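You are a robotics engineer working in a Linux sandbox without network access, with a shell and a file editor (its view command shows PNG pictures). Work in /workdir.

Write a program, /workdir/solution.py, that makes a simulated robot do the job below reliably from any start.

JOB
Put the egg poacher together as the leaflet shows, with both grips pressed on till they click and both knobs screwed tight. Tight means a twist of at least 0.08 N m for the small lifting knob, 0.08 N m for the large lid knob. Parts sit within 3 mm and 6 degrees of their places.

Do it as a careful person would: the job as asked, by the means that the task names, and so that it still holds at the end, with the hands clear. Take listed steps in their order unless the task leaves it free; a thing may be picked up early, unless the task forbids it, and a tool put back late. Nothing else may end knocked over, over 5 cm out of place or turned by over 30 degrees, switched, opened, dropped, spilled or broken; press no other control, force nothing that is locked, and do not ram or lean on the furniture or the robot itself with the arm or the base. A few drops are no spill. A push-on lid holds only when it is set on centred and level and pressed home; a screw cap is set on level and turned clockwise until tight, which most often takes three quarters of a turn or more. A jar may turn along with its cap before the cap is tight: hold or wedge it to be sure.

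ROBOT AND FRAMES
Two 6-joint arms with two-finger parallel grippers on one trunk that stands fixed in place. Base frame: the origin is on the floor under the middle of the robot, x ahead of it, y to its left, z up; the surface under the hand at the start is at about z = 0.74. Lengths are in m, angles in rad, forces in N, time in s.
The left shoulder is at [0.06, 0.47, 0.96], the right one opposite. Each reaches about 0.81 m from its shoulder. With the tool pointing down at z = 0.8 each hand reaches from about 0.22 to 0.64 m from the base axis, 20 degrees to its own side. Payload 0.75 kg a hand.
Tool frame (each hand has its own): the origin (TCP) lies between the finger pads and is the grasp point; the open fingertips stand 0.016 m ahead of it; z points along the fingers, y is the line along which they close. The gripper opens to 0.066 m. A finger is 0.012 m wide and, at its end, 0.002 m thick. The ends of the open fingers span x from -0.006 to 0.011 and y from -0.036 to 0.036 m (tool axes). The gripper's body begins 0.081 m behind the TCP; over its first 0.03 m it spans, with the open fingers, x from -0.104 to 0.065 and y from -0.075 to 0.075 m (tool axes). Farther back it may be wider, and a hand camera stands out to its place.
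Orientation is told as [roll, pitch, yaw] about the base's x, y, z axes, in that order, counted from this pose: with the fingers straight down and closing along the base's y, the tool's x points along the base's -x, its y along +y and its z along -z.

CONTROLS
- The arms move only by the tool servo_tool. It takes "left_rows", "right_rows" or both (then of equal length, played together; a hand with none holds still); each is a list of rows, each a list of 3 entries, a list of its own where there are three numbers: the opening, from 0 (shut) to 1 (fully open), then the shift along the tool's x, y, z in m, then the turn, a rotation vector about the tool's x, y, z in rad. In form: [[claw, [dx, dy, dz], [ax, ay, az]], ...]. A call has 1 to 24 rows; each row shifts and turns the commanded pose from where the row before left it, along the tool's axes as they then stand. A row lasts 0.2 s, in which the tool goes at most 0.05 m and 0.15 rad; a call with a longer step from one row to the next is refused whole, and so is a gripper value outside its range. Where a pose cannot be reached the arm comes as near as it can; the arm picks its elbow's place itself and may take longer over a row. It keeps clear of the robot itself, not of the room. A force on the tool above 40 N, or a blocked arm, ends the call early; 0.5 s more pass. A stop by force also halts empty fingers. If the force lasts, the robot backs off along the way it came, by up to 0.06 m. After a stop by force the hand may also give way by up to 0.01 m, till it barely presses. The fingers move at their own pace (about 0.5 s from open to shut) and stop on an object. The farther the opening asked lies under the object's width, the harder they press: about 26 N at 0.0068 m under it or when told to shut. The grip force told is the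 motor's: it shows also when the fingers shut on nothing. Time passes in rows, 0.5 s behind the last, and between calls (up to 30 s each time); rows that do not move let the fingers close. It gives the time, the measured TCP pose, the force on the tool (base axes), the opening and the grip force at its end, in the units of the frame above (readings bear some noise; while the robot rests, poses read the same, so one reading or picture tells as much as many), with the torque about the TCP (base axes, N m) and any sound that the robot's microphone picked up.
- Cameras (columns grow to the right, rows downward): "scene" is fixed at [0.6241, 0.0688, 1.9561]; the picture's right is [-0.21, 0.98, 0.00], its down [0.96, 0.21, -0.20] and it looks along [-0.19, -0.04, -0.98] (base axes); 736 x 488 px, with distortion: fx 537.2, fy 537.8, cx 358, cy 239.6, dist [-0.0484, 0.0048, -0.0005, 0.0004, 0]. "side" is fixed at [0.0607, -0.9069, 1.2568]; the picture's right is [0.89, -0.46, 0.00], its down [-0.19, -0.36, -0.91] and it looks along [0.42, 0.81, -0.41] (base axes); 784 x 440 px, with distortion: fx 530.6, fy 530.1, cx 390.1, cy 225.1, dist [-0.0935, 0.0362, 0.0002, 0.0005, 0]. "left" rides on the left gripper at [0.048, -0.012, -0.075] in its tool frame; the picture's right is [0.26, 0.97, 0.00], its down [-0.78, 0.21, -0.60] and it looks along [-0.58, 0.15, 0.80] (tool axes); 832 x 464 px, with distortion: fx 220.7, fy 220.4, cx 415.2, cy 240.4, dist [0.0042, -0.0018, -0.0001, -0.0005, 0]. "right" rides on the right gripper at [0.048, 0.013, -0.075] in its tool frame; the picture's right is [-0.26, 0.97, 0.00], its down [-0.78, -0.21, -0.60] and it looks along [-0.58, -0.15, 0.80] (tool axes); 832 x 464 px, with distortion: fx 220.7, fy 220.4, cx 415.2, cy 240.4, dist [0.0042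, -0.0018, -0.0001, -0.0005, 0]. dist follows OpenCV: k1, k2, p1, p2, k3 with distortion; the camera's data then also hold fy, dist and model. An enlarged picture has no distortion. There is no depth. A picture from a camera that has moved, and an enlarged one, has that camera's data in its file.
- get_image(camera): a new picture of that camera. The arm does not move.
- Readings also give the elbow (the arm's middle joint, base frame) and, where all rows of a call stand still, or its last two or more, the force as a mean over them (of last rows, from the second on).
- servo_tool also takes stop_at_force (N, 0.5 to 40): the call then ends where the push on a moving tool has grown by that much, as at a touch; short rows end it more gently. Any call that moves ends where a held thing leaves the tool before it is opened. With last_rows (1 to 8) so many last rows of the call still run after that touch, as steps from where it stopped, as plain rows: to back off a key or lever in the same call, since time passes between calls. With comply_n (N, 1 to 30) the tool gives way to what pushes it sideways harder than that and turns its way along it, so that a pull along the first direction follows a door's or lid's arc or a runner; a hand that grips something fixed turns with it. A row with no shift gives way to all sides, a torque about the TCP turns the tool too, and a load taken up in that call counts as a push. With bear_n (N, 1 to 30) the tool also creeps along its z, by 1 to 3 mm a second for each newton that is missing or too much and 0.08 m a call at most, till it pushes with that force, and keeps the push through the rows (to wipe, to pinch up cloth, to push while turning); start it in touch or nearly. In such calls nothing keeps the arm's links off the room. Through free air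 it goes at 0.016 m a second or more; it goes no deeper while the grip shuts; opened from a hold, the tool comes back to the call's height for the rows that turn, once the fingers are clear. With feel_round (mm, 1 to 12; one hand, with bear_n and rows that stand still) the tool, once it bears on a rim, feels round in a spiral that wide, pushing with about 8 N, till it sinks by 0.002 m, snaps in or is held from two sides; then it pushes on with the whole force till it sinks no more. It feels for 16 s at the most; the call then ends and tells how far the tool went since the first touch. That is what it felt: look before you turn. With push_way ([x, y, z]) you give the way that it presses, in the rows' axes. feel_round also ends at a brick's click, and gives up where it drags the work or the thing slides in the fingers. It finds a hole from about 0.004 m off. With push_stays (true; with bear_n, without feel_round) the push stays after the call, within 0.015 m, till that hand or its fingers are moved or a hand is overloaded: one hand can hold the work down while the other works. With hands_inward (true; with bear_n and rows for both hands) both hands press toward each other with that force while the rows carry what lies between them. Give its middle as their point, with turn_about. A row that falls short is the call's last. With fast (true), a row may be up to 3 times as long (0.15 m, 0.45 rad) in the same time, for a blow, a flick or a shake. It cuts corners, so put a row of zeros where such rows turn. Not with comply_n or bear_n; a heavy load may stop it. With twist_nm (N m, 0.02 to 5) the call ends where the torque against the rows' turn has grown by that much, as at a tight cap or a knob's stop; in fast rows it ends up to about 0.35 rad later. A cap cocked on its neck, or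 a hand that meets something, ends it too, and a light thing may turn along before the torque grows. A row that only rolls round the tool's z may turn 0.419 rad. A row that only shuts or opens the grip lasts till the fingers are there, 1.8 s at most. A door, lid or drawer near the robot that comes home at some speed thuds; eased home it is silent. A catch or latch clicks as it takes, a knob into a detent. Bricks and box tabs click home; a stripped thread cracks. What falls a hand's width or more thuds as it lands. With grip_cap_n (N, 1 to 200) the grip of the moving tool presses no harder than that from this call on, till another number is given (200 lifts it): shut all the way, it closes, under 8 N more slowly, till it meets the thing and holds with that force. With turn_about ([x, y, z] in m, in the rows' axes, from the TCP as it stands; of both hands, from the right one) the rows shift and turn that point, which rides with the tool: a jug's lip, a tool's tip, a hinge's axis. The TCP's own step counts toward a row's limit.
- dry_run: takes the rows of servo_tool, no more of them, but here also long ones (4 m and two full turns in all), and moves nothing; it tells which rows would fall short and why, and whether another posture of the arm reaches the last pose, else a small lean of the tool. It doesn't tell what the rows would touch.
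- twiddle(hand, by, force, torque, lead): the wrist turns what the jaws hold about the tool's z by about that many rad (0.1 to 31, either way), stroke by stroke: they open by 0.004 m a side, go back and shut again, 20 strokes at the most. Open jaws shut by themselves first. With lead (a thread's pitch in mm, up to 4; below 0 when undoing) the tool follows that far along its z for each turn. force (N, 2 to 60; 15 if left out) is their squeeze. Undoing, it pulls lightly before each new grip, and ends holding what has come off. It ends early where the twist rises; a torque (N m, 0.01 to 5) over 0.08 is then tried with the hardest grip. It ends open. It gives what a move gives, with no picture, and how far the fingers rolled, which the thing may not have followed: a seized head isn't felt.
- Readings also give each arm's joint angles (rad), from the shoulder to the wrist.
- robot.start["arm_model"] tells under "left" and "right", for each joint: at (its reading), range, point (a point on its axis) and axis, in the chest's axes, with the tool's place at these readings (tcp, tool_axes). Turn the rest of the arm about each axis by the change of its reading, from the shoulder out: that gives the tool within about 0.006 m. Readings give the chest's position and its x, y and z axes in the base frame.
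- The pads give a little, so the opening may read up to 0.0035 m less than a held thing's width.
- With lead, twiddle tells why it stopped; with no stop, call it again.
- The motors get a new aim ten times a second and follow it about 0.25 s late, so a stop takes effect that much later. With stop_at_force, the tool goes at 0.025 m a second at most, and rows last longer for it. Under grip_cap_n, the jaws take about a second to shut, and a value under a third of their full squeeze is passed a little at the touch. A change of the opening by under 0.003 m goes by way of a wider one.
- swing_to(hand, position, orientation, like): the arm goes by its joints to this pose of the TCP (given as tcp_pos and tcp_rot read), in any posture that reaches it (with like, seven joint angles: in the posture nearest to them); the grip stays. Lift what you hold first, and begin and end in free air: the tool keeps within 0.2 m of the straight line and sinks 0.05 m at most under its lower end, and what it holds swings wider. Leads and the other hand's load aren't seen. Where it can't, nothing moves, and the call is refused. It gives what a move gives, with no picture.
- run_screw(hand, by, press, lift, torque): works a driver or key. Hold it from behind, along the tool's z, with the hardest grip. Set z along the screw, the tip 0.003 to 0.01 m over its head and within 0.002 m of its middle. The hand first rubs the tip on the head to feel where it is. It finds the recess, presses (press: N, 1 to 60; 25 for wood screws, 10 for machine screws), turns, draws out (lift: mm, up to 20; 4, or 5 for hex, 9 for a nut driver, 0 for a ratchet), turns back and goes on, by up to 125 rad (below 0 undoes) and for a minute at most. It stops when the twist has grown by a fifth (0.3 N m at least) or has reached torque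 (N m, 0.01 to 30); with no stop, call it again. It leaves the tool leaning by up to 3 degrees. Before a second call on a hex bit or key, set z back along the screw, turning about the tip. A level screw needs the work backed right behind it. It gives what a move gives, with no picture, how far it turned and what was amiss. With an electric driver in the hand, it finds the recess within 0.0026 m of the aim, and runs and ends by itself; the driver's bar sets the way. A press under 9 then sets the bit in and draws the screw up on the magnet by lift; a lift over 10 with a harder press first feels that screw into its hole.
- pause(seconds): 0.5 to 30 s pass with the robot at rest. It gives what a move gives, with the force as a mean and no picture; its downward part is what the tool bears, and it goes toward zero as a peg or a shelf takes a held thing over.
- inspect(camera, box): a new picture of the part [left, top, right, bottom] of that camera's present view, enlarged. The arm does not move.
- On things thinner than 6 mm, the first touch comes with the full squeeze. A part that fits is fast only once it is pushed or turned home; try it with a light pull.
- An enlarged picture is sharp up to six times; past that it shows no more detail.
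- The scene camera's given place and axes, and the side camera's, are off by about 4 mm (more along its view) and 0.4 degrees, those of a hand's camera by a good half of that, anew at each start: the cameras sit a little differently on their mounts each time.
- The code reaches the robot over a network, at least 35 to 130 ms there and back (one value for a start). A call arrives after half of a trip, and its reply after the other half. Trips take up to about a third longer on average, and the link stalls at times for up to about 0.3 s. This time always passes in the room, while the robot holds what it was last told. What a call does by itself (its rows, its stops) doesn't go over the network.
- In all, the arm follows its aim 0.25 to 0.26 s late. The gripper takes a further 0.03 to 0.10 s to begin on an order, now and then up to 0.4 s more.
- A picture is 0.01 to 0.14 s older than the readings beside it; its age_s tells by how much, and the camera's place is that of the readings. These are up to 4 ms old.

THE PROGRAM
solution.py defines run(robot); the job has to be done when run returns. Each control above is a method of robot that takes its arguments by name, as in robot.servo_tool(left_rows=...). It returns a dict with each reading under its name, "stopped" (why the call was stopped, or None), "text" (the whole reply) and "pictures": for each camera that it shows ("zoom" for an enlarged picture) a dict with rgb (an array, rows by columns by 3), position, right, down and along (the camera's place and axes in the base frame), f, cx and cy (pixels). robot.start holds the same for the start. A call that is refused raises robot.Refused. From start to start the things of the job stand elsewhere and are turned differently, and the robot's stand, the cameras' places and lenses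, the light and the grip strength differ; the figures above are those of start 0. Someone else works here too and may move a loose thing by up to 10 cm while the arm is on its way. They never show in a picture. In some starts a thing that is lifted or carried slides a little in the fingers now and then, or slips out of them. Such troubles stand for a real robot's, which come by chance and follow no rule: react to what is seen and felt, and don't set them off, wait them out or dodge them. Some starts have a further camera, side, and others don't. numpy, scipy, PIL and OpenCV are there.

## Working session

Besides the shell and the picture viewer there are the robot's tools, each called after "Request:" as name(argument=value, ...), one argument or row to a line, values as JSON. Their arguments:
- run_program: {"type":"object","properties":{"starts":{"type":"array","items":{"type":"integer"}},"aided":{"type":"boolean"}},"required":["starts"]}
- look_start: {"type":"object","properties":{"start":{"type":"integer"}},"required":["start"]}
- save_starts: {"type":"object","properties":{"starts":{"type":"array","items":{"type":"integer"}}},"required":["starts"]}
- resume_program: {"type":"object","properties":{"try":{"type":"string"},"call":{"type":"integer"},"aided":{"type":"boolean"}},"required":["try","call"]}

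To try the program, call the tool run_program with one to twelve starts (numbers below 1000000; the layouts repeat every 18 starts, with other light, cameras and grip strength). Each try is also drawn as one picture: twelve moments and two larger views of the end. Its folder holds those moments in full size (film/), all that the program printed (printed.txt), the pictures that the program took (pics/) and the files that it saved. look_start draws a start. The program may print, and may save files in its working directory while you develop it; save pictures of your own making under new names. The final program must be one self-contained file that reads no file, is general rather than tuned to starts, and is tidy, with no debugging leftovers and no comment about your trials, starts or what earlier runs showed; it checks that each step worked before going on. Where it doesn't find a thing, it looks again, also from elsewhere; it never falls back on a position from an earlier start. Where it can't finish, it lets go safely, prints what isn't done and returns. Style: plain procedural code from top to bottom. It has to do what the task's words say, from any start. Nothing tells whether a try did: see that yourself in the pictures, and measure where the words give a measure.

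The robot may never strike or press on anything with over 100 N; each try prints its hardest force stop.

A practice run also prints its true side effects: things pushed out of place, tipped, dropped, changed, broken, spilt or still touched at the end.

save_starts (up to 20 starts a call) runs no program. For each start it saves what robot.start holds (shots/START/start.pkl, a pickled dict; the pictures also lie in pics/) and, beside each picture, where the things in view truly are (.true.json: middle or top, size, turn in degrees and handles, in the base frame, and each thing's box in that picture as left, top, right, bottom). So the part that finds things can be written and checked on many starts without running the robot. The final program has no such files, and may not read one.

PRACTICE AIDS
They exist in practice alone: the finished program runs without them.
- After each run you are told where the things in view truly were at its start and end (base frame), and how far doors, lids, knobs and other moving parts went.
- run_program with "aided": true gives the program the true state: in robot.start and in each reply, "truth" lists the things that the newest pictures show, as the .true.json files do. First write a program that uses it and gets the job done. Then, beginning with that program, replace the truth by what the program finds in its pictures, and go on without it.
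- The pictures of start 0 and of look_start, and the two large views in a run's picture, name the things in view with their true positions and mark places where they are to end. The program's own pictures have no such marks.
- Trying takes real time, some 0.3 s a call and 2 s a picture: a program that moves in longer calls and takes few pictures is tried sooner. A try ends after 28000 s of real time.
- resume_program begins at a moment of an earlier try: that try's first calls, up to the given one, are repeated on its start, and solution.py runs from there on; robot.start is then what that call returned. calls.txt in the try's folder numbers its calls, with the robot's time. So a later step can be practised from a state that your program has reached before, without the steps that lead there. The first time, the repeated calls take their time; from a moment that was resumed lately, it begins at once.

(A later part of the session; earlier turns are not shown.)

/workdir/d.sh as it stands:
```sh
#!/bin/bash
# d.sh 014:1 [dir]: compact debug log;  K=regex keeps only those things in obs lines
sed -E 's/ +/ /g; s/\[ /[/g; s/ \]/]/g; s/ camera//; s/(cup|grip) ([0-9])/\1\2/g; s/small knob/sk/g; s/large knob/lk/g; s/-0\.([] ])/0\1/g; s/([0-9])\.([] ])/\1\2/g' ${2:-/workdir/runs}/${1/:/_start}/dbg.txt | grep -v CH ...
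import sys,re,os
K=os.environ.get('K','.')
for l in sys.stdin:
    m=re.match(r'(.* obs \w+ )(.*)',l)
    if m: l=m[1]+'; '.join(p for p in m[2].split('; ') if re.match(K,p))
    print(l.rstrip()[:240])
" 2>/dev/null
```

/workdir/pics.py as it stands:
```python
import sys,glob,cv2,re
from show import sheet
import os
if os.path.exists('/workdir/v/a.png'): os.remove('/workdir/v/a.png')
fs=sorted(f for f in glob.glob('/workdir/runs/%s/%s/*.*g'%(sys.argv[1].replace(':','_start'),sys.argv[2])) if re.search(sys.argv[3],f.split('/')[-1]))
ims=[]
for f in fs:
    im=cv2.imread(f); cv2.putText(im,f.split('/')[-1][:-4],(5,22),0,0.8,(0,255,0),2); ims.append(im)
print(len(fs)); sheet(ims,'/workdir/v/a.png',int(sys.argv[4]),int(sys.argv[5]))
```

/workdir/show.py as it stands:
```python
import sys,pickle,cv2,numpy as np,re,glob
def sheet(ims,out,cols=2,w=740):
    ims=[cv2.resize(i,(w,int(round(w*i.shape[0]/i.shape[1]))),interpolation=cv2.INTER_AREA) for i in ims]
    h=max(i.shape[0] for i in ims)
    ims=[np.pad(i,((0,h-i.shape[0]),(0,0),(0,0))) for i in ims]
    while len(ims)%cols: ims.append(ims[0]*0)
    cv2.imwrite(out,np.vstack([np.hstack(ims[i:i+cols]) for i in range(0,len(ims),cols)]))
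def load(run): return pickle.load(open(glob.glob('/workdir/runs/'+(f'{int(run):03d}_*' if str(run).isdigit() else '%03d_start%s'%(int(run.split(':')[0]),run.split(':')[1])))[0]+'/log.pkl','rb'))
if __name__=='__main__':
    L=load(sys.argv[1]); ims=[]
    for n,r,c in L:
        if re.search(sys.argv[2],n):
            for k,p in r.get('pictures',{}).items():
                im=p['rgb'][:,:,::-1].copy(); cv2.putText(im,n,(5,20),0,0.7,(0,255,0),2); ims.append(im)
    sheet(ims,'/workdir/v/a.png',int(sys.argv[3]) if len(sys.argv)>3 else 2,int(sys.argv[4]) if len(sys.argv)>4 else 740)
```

View /workdir/v/a.png

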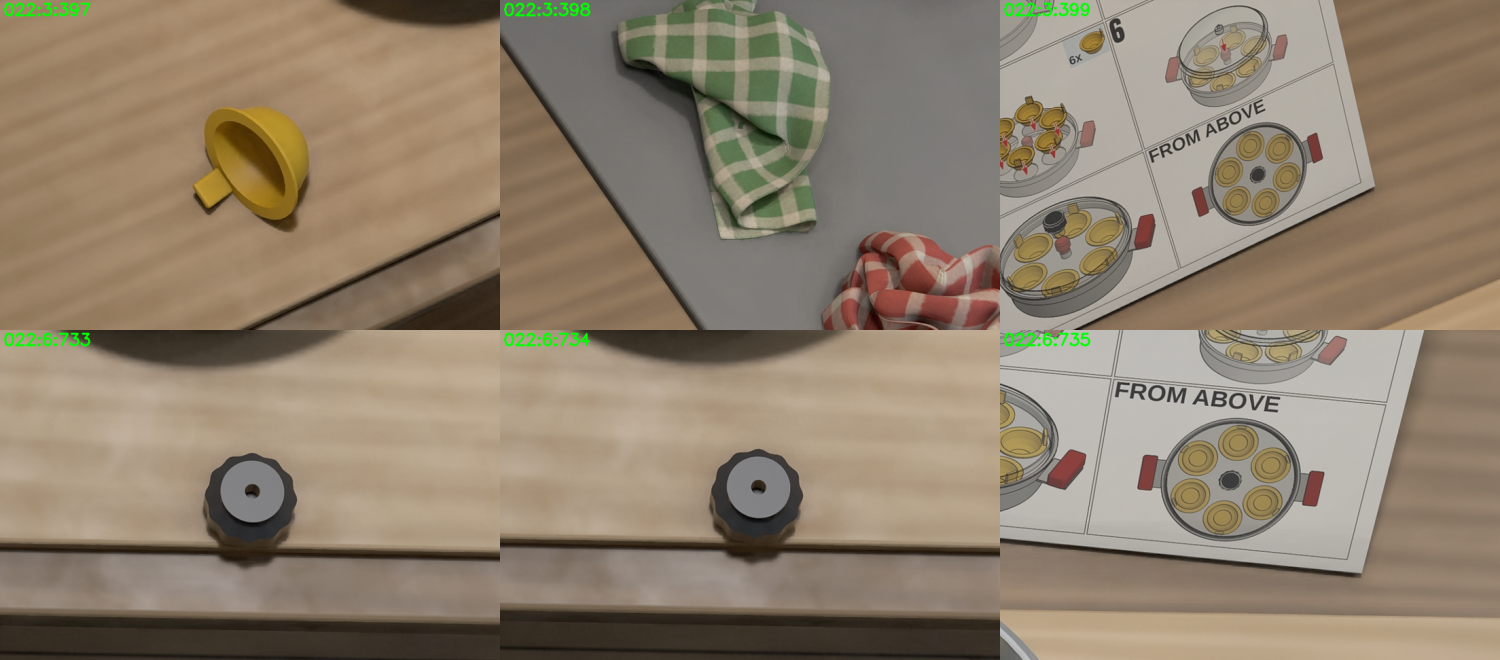

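```bash
cd /workdir && K='cup|lid|pan|plate' ./d.sh 022:4 | awk '/DROP lid/,/MISS lid/' | grep -vE "obs [a-zA-Z]*$|enter|lined" | cut -c1-210 | head -60; echo; K='lid|pan|plate' ./d.sh 022:1 | awk '/DROP lid/,0' | grep -E "MISS|gap|FINAL|MISHAP|find" | cut -c1-150 | sed -n '1,8p;24,28p;$p'
```

```text
[598 840s] DROP lid 0.7 [478.39 -46.47 867.75]
[600 843s] MISHAP test drop
[605 850s] cand lid 0.97 [483 -95 789] 19
[605 850s] find lid 0.97 (array([483., -94., 790]), 2, 19, 0)
[607 850s] REST lid right cost 0.0 [313.51 -303.39 752] 19 0
[610 859s] obs sceneZ pan 0.86/2; plate 0.09/1; lid 0.93/6; cup1 1.00/4; cup2 1.00/3; cup4 0.97/8; cup5 0.93/8; cup6 0.89/7
[611 859s] obs right pan 0.68/1; plate 0.69/0; lid 0.76/4; cup1 1.00/2; cup2 0.78/6; cup4 0.73/6; cup5 0.95/1; cup6 0.70/3
[613 861s] obs sceneZ pan 0.87/2; plate 0.09/1; lid 0.94/5; cup1 1.00/4; cup2 1.00/3; cup3 1.00/3; cup4 0.97/8; cup5 0.93/8; cup6 0.89/7
[614 861s] obs right pan 0.65/1; plate 0.77/0; lid 0.84/3; cup1 0.97/1; cup2 0.74/3; cup3 0.93/4; cup4 0.85/4; cup5 0.86/0; cup6 0.91/3 d[-0.7 0.4 -0.2 0.3 0.4 8.7]
[617 866s] lift [75 -75 5]
[618 869s] lift [0 0 20]
[620 870s] obs sceneZ lid 0.96/6 d[-1.4 -1.5 -0.1 -1 1 0.4]; cup4 0.08/8; cup5 0.15/2
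[621 870s] obs right lid 0.84/2; cup4 0.24/2; cup5 0.25/7
[621 870s] inhand [1.76 -0.8 0.75 0.71 1.28 -0.32] 0.0213
[623 875s] obs sceneZ lid 0.97/6
[624 875s] obs right lid 0.87/2
[626 877s] obs sceneZ lid 0.95/6
[627 877s] obs right lid 0.90/2
[630 881s] push0 d [0.4 -0.2 -0.2 -0.2 -0.2 -0.1] F [0.8, -0.7, -1.0] [0.05, 0.11, 0.02] w 0.0213
[636 889s] cand lid 0.96 [313 -304 749] 5
[636 889s] find lid 0.96 (array([314., -304., 750]), 0, 5, 12)
[638 889s] cand pan 0.85 [474 56 752] 0
[638 889s] find pan 0.85 (array([474., 56., 752]), -82, 0, 0)
[640 889s] other cup1 0.96 0.00 [0 0 0] 0
[640 889s] obs sceneZ pan 0.95/2; plate 0.26/1; cup1 0.96/9; cup2 0.95/9; cup3 0.99/9; cup4 1.00/1 d[1.1 -0.6 0 -0.1 0 -0.1]; cup5 1.00/2; cup6 0.87/9 d[1.6 1.6 0 1 0 -0.9]
[641 889s] other cup2 0.96 0.79 [0 0 130] 0
[641 889s] obs sceneZ pan 0.94/2; plate 0.49/1; cup1 0.96/9; cup2 0.96/9; cup3 0.99/9; cup4 0.93/9; cup5 0.97/9; cup6 1.00/5
[642 889s] other cup3 0.99 0.00 [0 0 0] 0
[642 889s] obs sceneZ pan 0.95/2; plate 0.24/1; cup1 0.96/9; cup2 0.96/9; cup3 0.99/9; cup4 1.00/1; cup5 1.00/1; cup6 0.87/9
[643 889s] other cup4 0.93 0.96 [0 0 -30] 1
[643 889s] obs sceneZ pan 0.95/3; plate 0.27/2; cup1 1.00/2; cup2 0.96/9; cup3 1.00/2; cup4 0.93/9; cup5 0.96/9; cup6 0.87/9
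[644 889s] other cup5 0.97 0.00 [0 0 0] 0
[644 889s] obs sceneZ pan 0.96/2; plate 0.29/2; cup1 1.00/2; cup2 0.96/9; cup3 1.00/2; cup4 0.92/9; cup5 0.97/9; cup6 0.87/9
[645 889s] other cup6 0.87 0.92 [0 -1 50] 1
[645 889s] obs sceneZ pan 0.94/2; plate 0.13/2; cup1 0.96/9; cup2 1.00/5; cup3 0.99/9; cup4 0.93/9; cup5 0.97/9; cup6 0.92/9
[645 889s] CUPS cup6 0.7 right | [0.6 0 0.2 0]; [0.3 0 0.1 0.6]; [1 0 0.1 0.4]; [1.2 -0.3 1.3 0.2]; [0.7 0 0.1 0]; [1.9 -0.1 1.6 57.1]
[645 889s] PLAN cup6 right cost 0.7 pitch 20
[648 903s] obs right pan 0.75/1; plate 0.71/1; cup1 0.96/4; cup3 0.95/7; cup4 0.97/4; cup5 1.00/0; cup6 0.93/8
[649 903s] other cup6 0.98 0.00 [0 0 0] 1
[649 903s] obs rightZ cup6 0.98/8
[651 906s] obs right pan 0.72/1; plate 0.72/1; cup1 0.98/5; cup3 0.89/6; cup4 1.00/2; cup5 0.90/0; cup6 0.92/7
[652 906s] other cup6 0.97 0.00 [0 0 0] 0
[652 906s] obs rightZ cup6 0.97/7
[654 909s] lift [0 0 20]
[656 910s] obs right pan 0.71/1; plate 0.77/1; cup1 0.97/5; cup2 0.80/3; cup3 0.93/7; cup6 0.88/4
[656 910s] inhand [-0.51 -0.07 -0.21 0.01 0.2 0.23] 0.0029
[658 914s] obs sceneZ pan 0.95/3; plate 0.40/2; cup1 0.92/5; cup2 0.95/9; cup3 0.99/9; cup4 0.93/9; cup5 0.95/9; cup6 1.00/2
[659 914s] obs right pan 0.78/1; plate 0.85/1; cup1 0.92/0; cup2 1.00/2; cup4 0.95/1; cup5 0.84/6; cup6 0.83/4
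[661 916s] obs sceneZ pan 0.95/3; plate 0.40/2; cup1 0.92/5; cup2 0.95/9; cup3 0.95/9; cup4 0.93/9; cup5 0.95/9; cup6 1.00/2
[662 916s] obs right pan 0.74/1; plate 0.77/1; cup1 0.91/1; cup2 0.99/2; cup4 0.94/1; cup5 0.85/6; cup6 0.78/4
[666 921s] push2 d [0.1 0.3 0.2 -0.1 -0.5 0] F [-0.9, -2.1, 4.0] [0.04, 0.03, 0.02] w 0.0029
[667 921s] obs sceneZ pan 0.95/3; plate 0.39/2; cup1 0.92/5; cup2 0.95/9; cup3 0.95/9; cup4 0.93/9; cup5 0.96/9; cup6 1.00/2
[668 921s] obs right pan 0.70/0; plate 0.74/0; cup1 0.98/1; cup2 0.95/1; cup4 0.97/2; cup5 0.87/5; cup6 0.96/4
[668 921s] seated d [0.1 0.1 0.3 0.3 -0.3 0] F [-0.9, -2.1, 4.0] [0.04, 0.03, 0.02] w 0.0029
[671 925s] obs sceneZ pan 0.95/3; plate 0.38/2; cup1 0.92/5; cup2 0.95/9; cup3 0.95/9; cup4 0.93/9; cup5 0.95/9; cup6 1.00/3
[672 925s] obs right pan 0.83/1; plate 0.80/0; cup1 0.97/1; cup2 0.99/2; cup4 1.00/3; cup5 0.79/6; cup6 0.90/8
[672 925s] MISS cup6 [0.91 -0.07 0.23 0.72]
[672 925s] PLAN lid right cost 0.7 pitch 35
[674 930s] obs sceneZ lid 0.94/6
[675 930s] obs right lid 0.78/4

[582 764s] MISHAP test drop
[588 772s] find lid 0.97 (array([535., -305., 752]), 0, 0, 0)
[629 814s] MISS lid [1.38 0.56 0.14 0.68]
[663 848s] MISS lk [0.33 3.67 1.39 0.48]
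[672 866s] gap 3.04 base [2.25 -2.63 0.06 1.32] pan [0.29 0.53 0.61]
[676 877s] gap 2.68 base [1.77 -2.67 0.08 1.19] pan [0.4 0.3 0.88]
[680 888s] gap 2.43 base [1.6 -2.74 0.09 2.75] pan [1.19 1.41 1.02]
[684 898s] gap 2.16 base [1.61 -2.79 0.07 2.7] pan [1.02 1.47 1.22]
[797 1069s] MISHAP the plate is out of its place
[804 1077s] MISHAP the plate is out of its place
[804 1077s] FINAL plate [4.1 -3.1 0.2 0.5]; lid [1.6 -2.7 0.1 0.5]; grip1 [0.9 2.2 1 0.4]; grip2 [0.9 -1.3 0.9 0.7]; cup1 [0.8 0.6 0.3 0.3]; cup2 [1.6
[804 1077s] FINAL plate [4.1 -3.1 0.2 0.5]; lid [1.6 -2.7 0.1 0.5]; grip1 [0.9 2.2 1 0.4]; grip2 [0.9 -1.3 0.9 0.7]; cup1 [0.8 0.6 0.3 0.3]; cup2 [1.6
```

```bash
cd /workdir && K='lid|pan|plate|lk' ./d.sh 022:1 | awk '/MISS lid/,/gap 2.68/' | grep -E "obs|MISS|seated" | cut -c1-170; grep -h "other cup" runs/02[012]_start*/dbg.txt | awk '{d=$7-$6; if (d>-0.03 && d<0.08) print $6,$7,$NF}' | tr '\n' ';'
```

```text
[629 814s] MISS lid [1.38 0.56 0.14 0.68]
[631 818s] obs right pan 0.60/0; plate 1.00/0; lid 0.82/4; lk 0.77/8
[632 818s] obs rightZ lk 0.81/8
[634 820s] obs right pan 0.62/0; lid 0.91/3; lk 0.84/8
[635 820s] obs rightZ lk 0.77/8
[640 826s] obs right pan 0.62/0; lid 0.96/2; lk 0.70/8 d[-0.7 -0.9 -0.5 -0.3 0.3 0]
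[642 831s] obs sceneZ pan 0.73/1; plate 0.35/0; lid 0.92/6; lk 0.94/2 d[-0.1 0 -0.8 -0.9 0.9 0]
[643 831s] obs right pan 0.68/0; plate 0.75/1; lid 0.78/3; lk 0.73/8
[645 833s] obs sceneZ pan 0.73/1; plate 0.39/0; lid 0.93/5; lk 0.89/2
[646 833s] obs right pan 0.59/0; plate 0.81/1; lid 0.77/3; lk 0.79/8
[647 833s] obs rightZ pan 0.00/0; plate 0.35/0; lid 0.77/2; lk 0.80/7 d[0 0.2 0.1 0 -0.1 -0.8]
[657 843s] obs sceneZ pan 0.74/1; plate 0.33/0; lid 0.93/5; lk 0.88/2
[658 843s] obs right pan 0.42/0; plate 0.81/1; lid 0.79/3; lk 0.76/8
[659 843s] obs rightZ plate 0.41/0; lid 0.88/2; lk 0.80/7
[659 843s] seated d [-0.4 -0.2 3.5 -0.4 0.1 0.5] F [6.9, 6.5, 0.9] [0.18, 0.05, -0.01] w 0.0376
[662 848s] obs sceneZ pan 0.82/1; plate 0.35/0; lid 0.92/6
[663 848s] obs right pan 0.55/1; plate 0.74/0 d[-1.7 -2.3 -3.4 -0.5 0.4 -0.1]; lid 0.83/3 d[-1.4 -1.9 -3.3 -0.4 0.4 0.9]; lk 0.88/8 d[-1.4 -1.8 -3.2 -0.3 1.1 0.8]
[663 848s] MISS lk [0.33 3.67 1.39 0.48]
[665 853s] obs sceneZ pan 0.37/3 d[2.9 2.6 1.2 0.5 -0.4 0.1]; plate 0.78/0 d[2.6 2.3 1.2 0.5 -0.5 0.1]; lid 0.84/5 d[2.3 2 1.3 0.5 -0.4 0]; lk 0.96/7 d[1.8 1.5 1.8 0.5 -0
[666 853s] obs right pan 0.52/0; plate 0.78/0 d[-0.5 0 0.9 0 0.1 0]; lid 0.76/3; lk 0.76/9
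[671 866s] obs sceneZ pan 0.38/3; plate 0.89/0; lid 0.89/5 d[2.8 1.7 0.2 -0.1 0 0.4]; lk 0.93/7 d[2.7 1.8 0 -0.1 -0.1 0.4]
[672 866s] obs right pan 0.41/1; plate 0.73/0; lid 0.78/3; lk 0.83/9
[675 877s] obs sceneZ pan 0.50/3; plate 0.87/0; lid 0.90/5; lk 0.97/8
[676 877s] obs right pan 0.38/1; plate 0.72/0; lid 0.80/3 d[0 0.1 0.1 0.1 0 2.3]; lk 0.83/9 d[0 0 -0.1 0 0 2.3]
1.00 1.00 -15.];0.97 0.97 -10.];0.96 0.93 10.];0.93 0.96 0;0.93 0.96 1;0.87 0.92 1;
```

```bash
cd /workdir && K='lid|pan|plate|grip|right' ./d.sh 022:1 | awk '/DROP lid/,/MISS lid/' | grep -E "obs|MISS|seated|find|inhand|push" | cut -c1-200; python3 pics.py 022:1 ov '(643|658|663|666)' 2 800
```

```text
[588 772s] find lid 0.97 (array([535., -305., 752]), 0, 0, 0)
[591 772s] obs sceneZ pan 0.93/1; plate 0.87/0; lid 1.00/0; grip2 1.00/10
[592 772s] obs sceneZ pan 0.95/2; plate 0.93/0
[593 772s] obs sceneZ pan 0.93/2; plate 0.95/0; grip1 1.00/10
[594 772s] obs sceneZ pan 0.92/1; plate 0.90/0; grip1 1.00/10
[595 772s] obs sceneZ pan 0.91/1; plate 0.96/0; lid 1.00/0; grip2 1.00/7
[596 772s] obs sceneZ pan 0.98/1; plate 0.86/0
[599 784s] obs sceneZ lid 0.95/7; grip2 1.00/10
[600 784s] obs right lid 0.91/4; grip2 1.00/2; right 0.91/5
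[602 786s] obs sceneZ lid 0.96/6; grip2 1.00/10
[603 786s] obs right lid 0.80/4; right 0.96/5
[608 791s] obs sceneZ lid 0.98/6 d[-0.3 0 -1 0.1 0 0]; grip2 1.00/10
[609 791s] obs right lid 0.83/2; right 0.95/4
[609 791s] inhand [-0.06 0.55 -0.21 -0.66 -0.48 0.03] 0.0215
[611 797s] obs sceneZ pan 0.70/3; plate 0.79/0; lid 0.93/5; grip1 0.99/10
[612 797s] obs right pan 0.75/1; plate 0.68/1; lid 0.73/2; grip1 0.95/3; right 0.94/4
[614 799s] obs sceneZ pan 0.80/2; plate 0.90/0; lid 0.95/5 d[-0.4 -0.6 -5 -0.7 -0.1 0.3]; grip1 0.99/10
[615 799s] obs right pan 0.62/1; plate 0.74/1; lid 0.83/3 d[0.7 0.2 -2 0.4 0 0]; grip1 1.00/1; right 0.97/5
[623 809s] push3 d [-1.1 -0.6 0.3 -0.3 0 -0.2] F [-1.7, -2.2, 1.3] [-0.09, 0.08, 0.02] w 0.0215
[624 809s] obs sceneZ pan 0.83/1; plate 0.50/0; lid 0.93/5; grip1 1.00/10
[625 809s] obs right pan 0.14/0; plate 0.70/1; lid 0.74/3; grip1 1.00/1; right 0.93/5
[625 809s] seated d [-1.4 -0.2 0.6 0 -0.1 -0.4] F [-1.7, -2.2, 1.3] [-0.09, 0.08, 0.02] w 0.0215
[628 814s] obs sceneZ pan 0.67/1; plate 0.88/0; lid 0.89/6; grip1 0.99/10
[629 814s] obs right pan 0.70/0; plate 0.82/1; lid 0.82/4; grip1 1.00/6; right 0.99/5
[629 814s] MISS lid [1.38 0.56 0.14 0.68]
4
```

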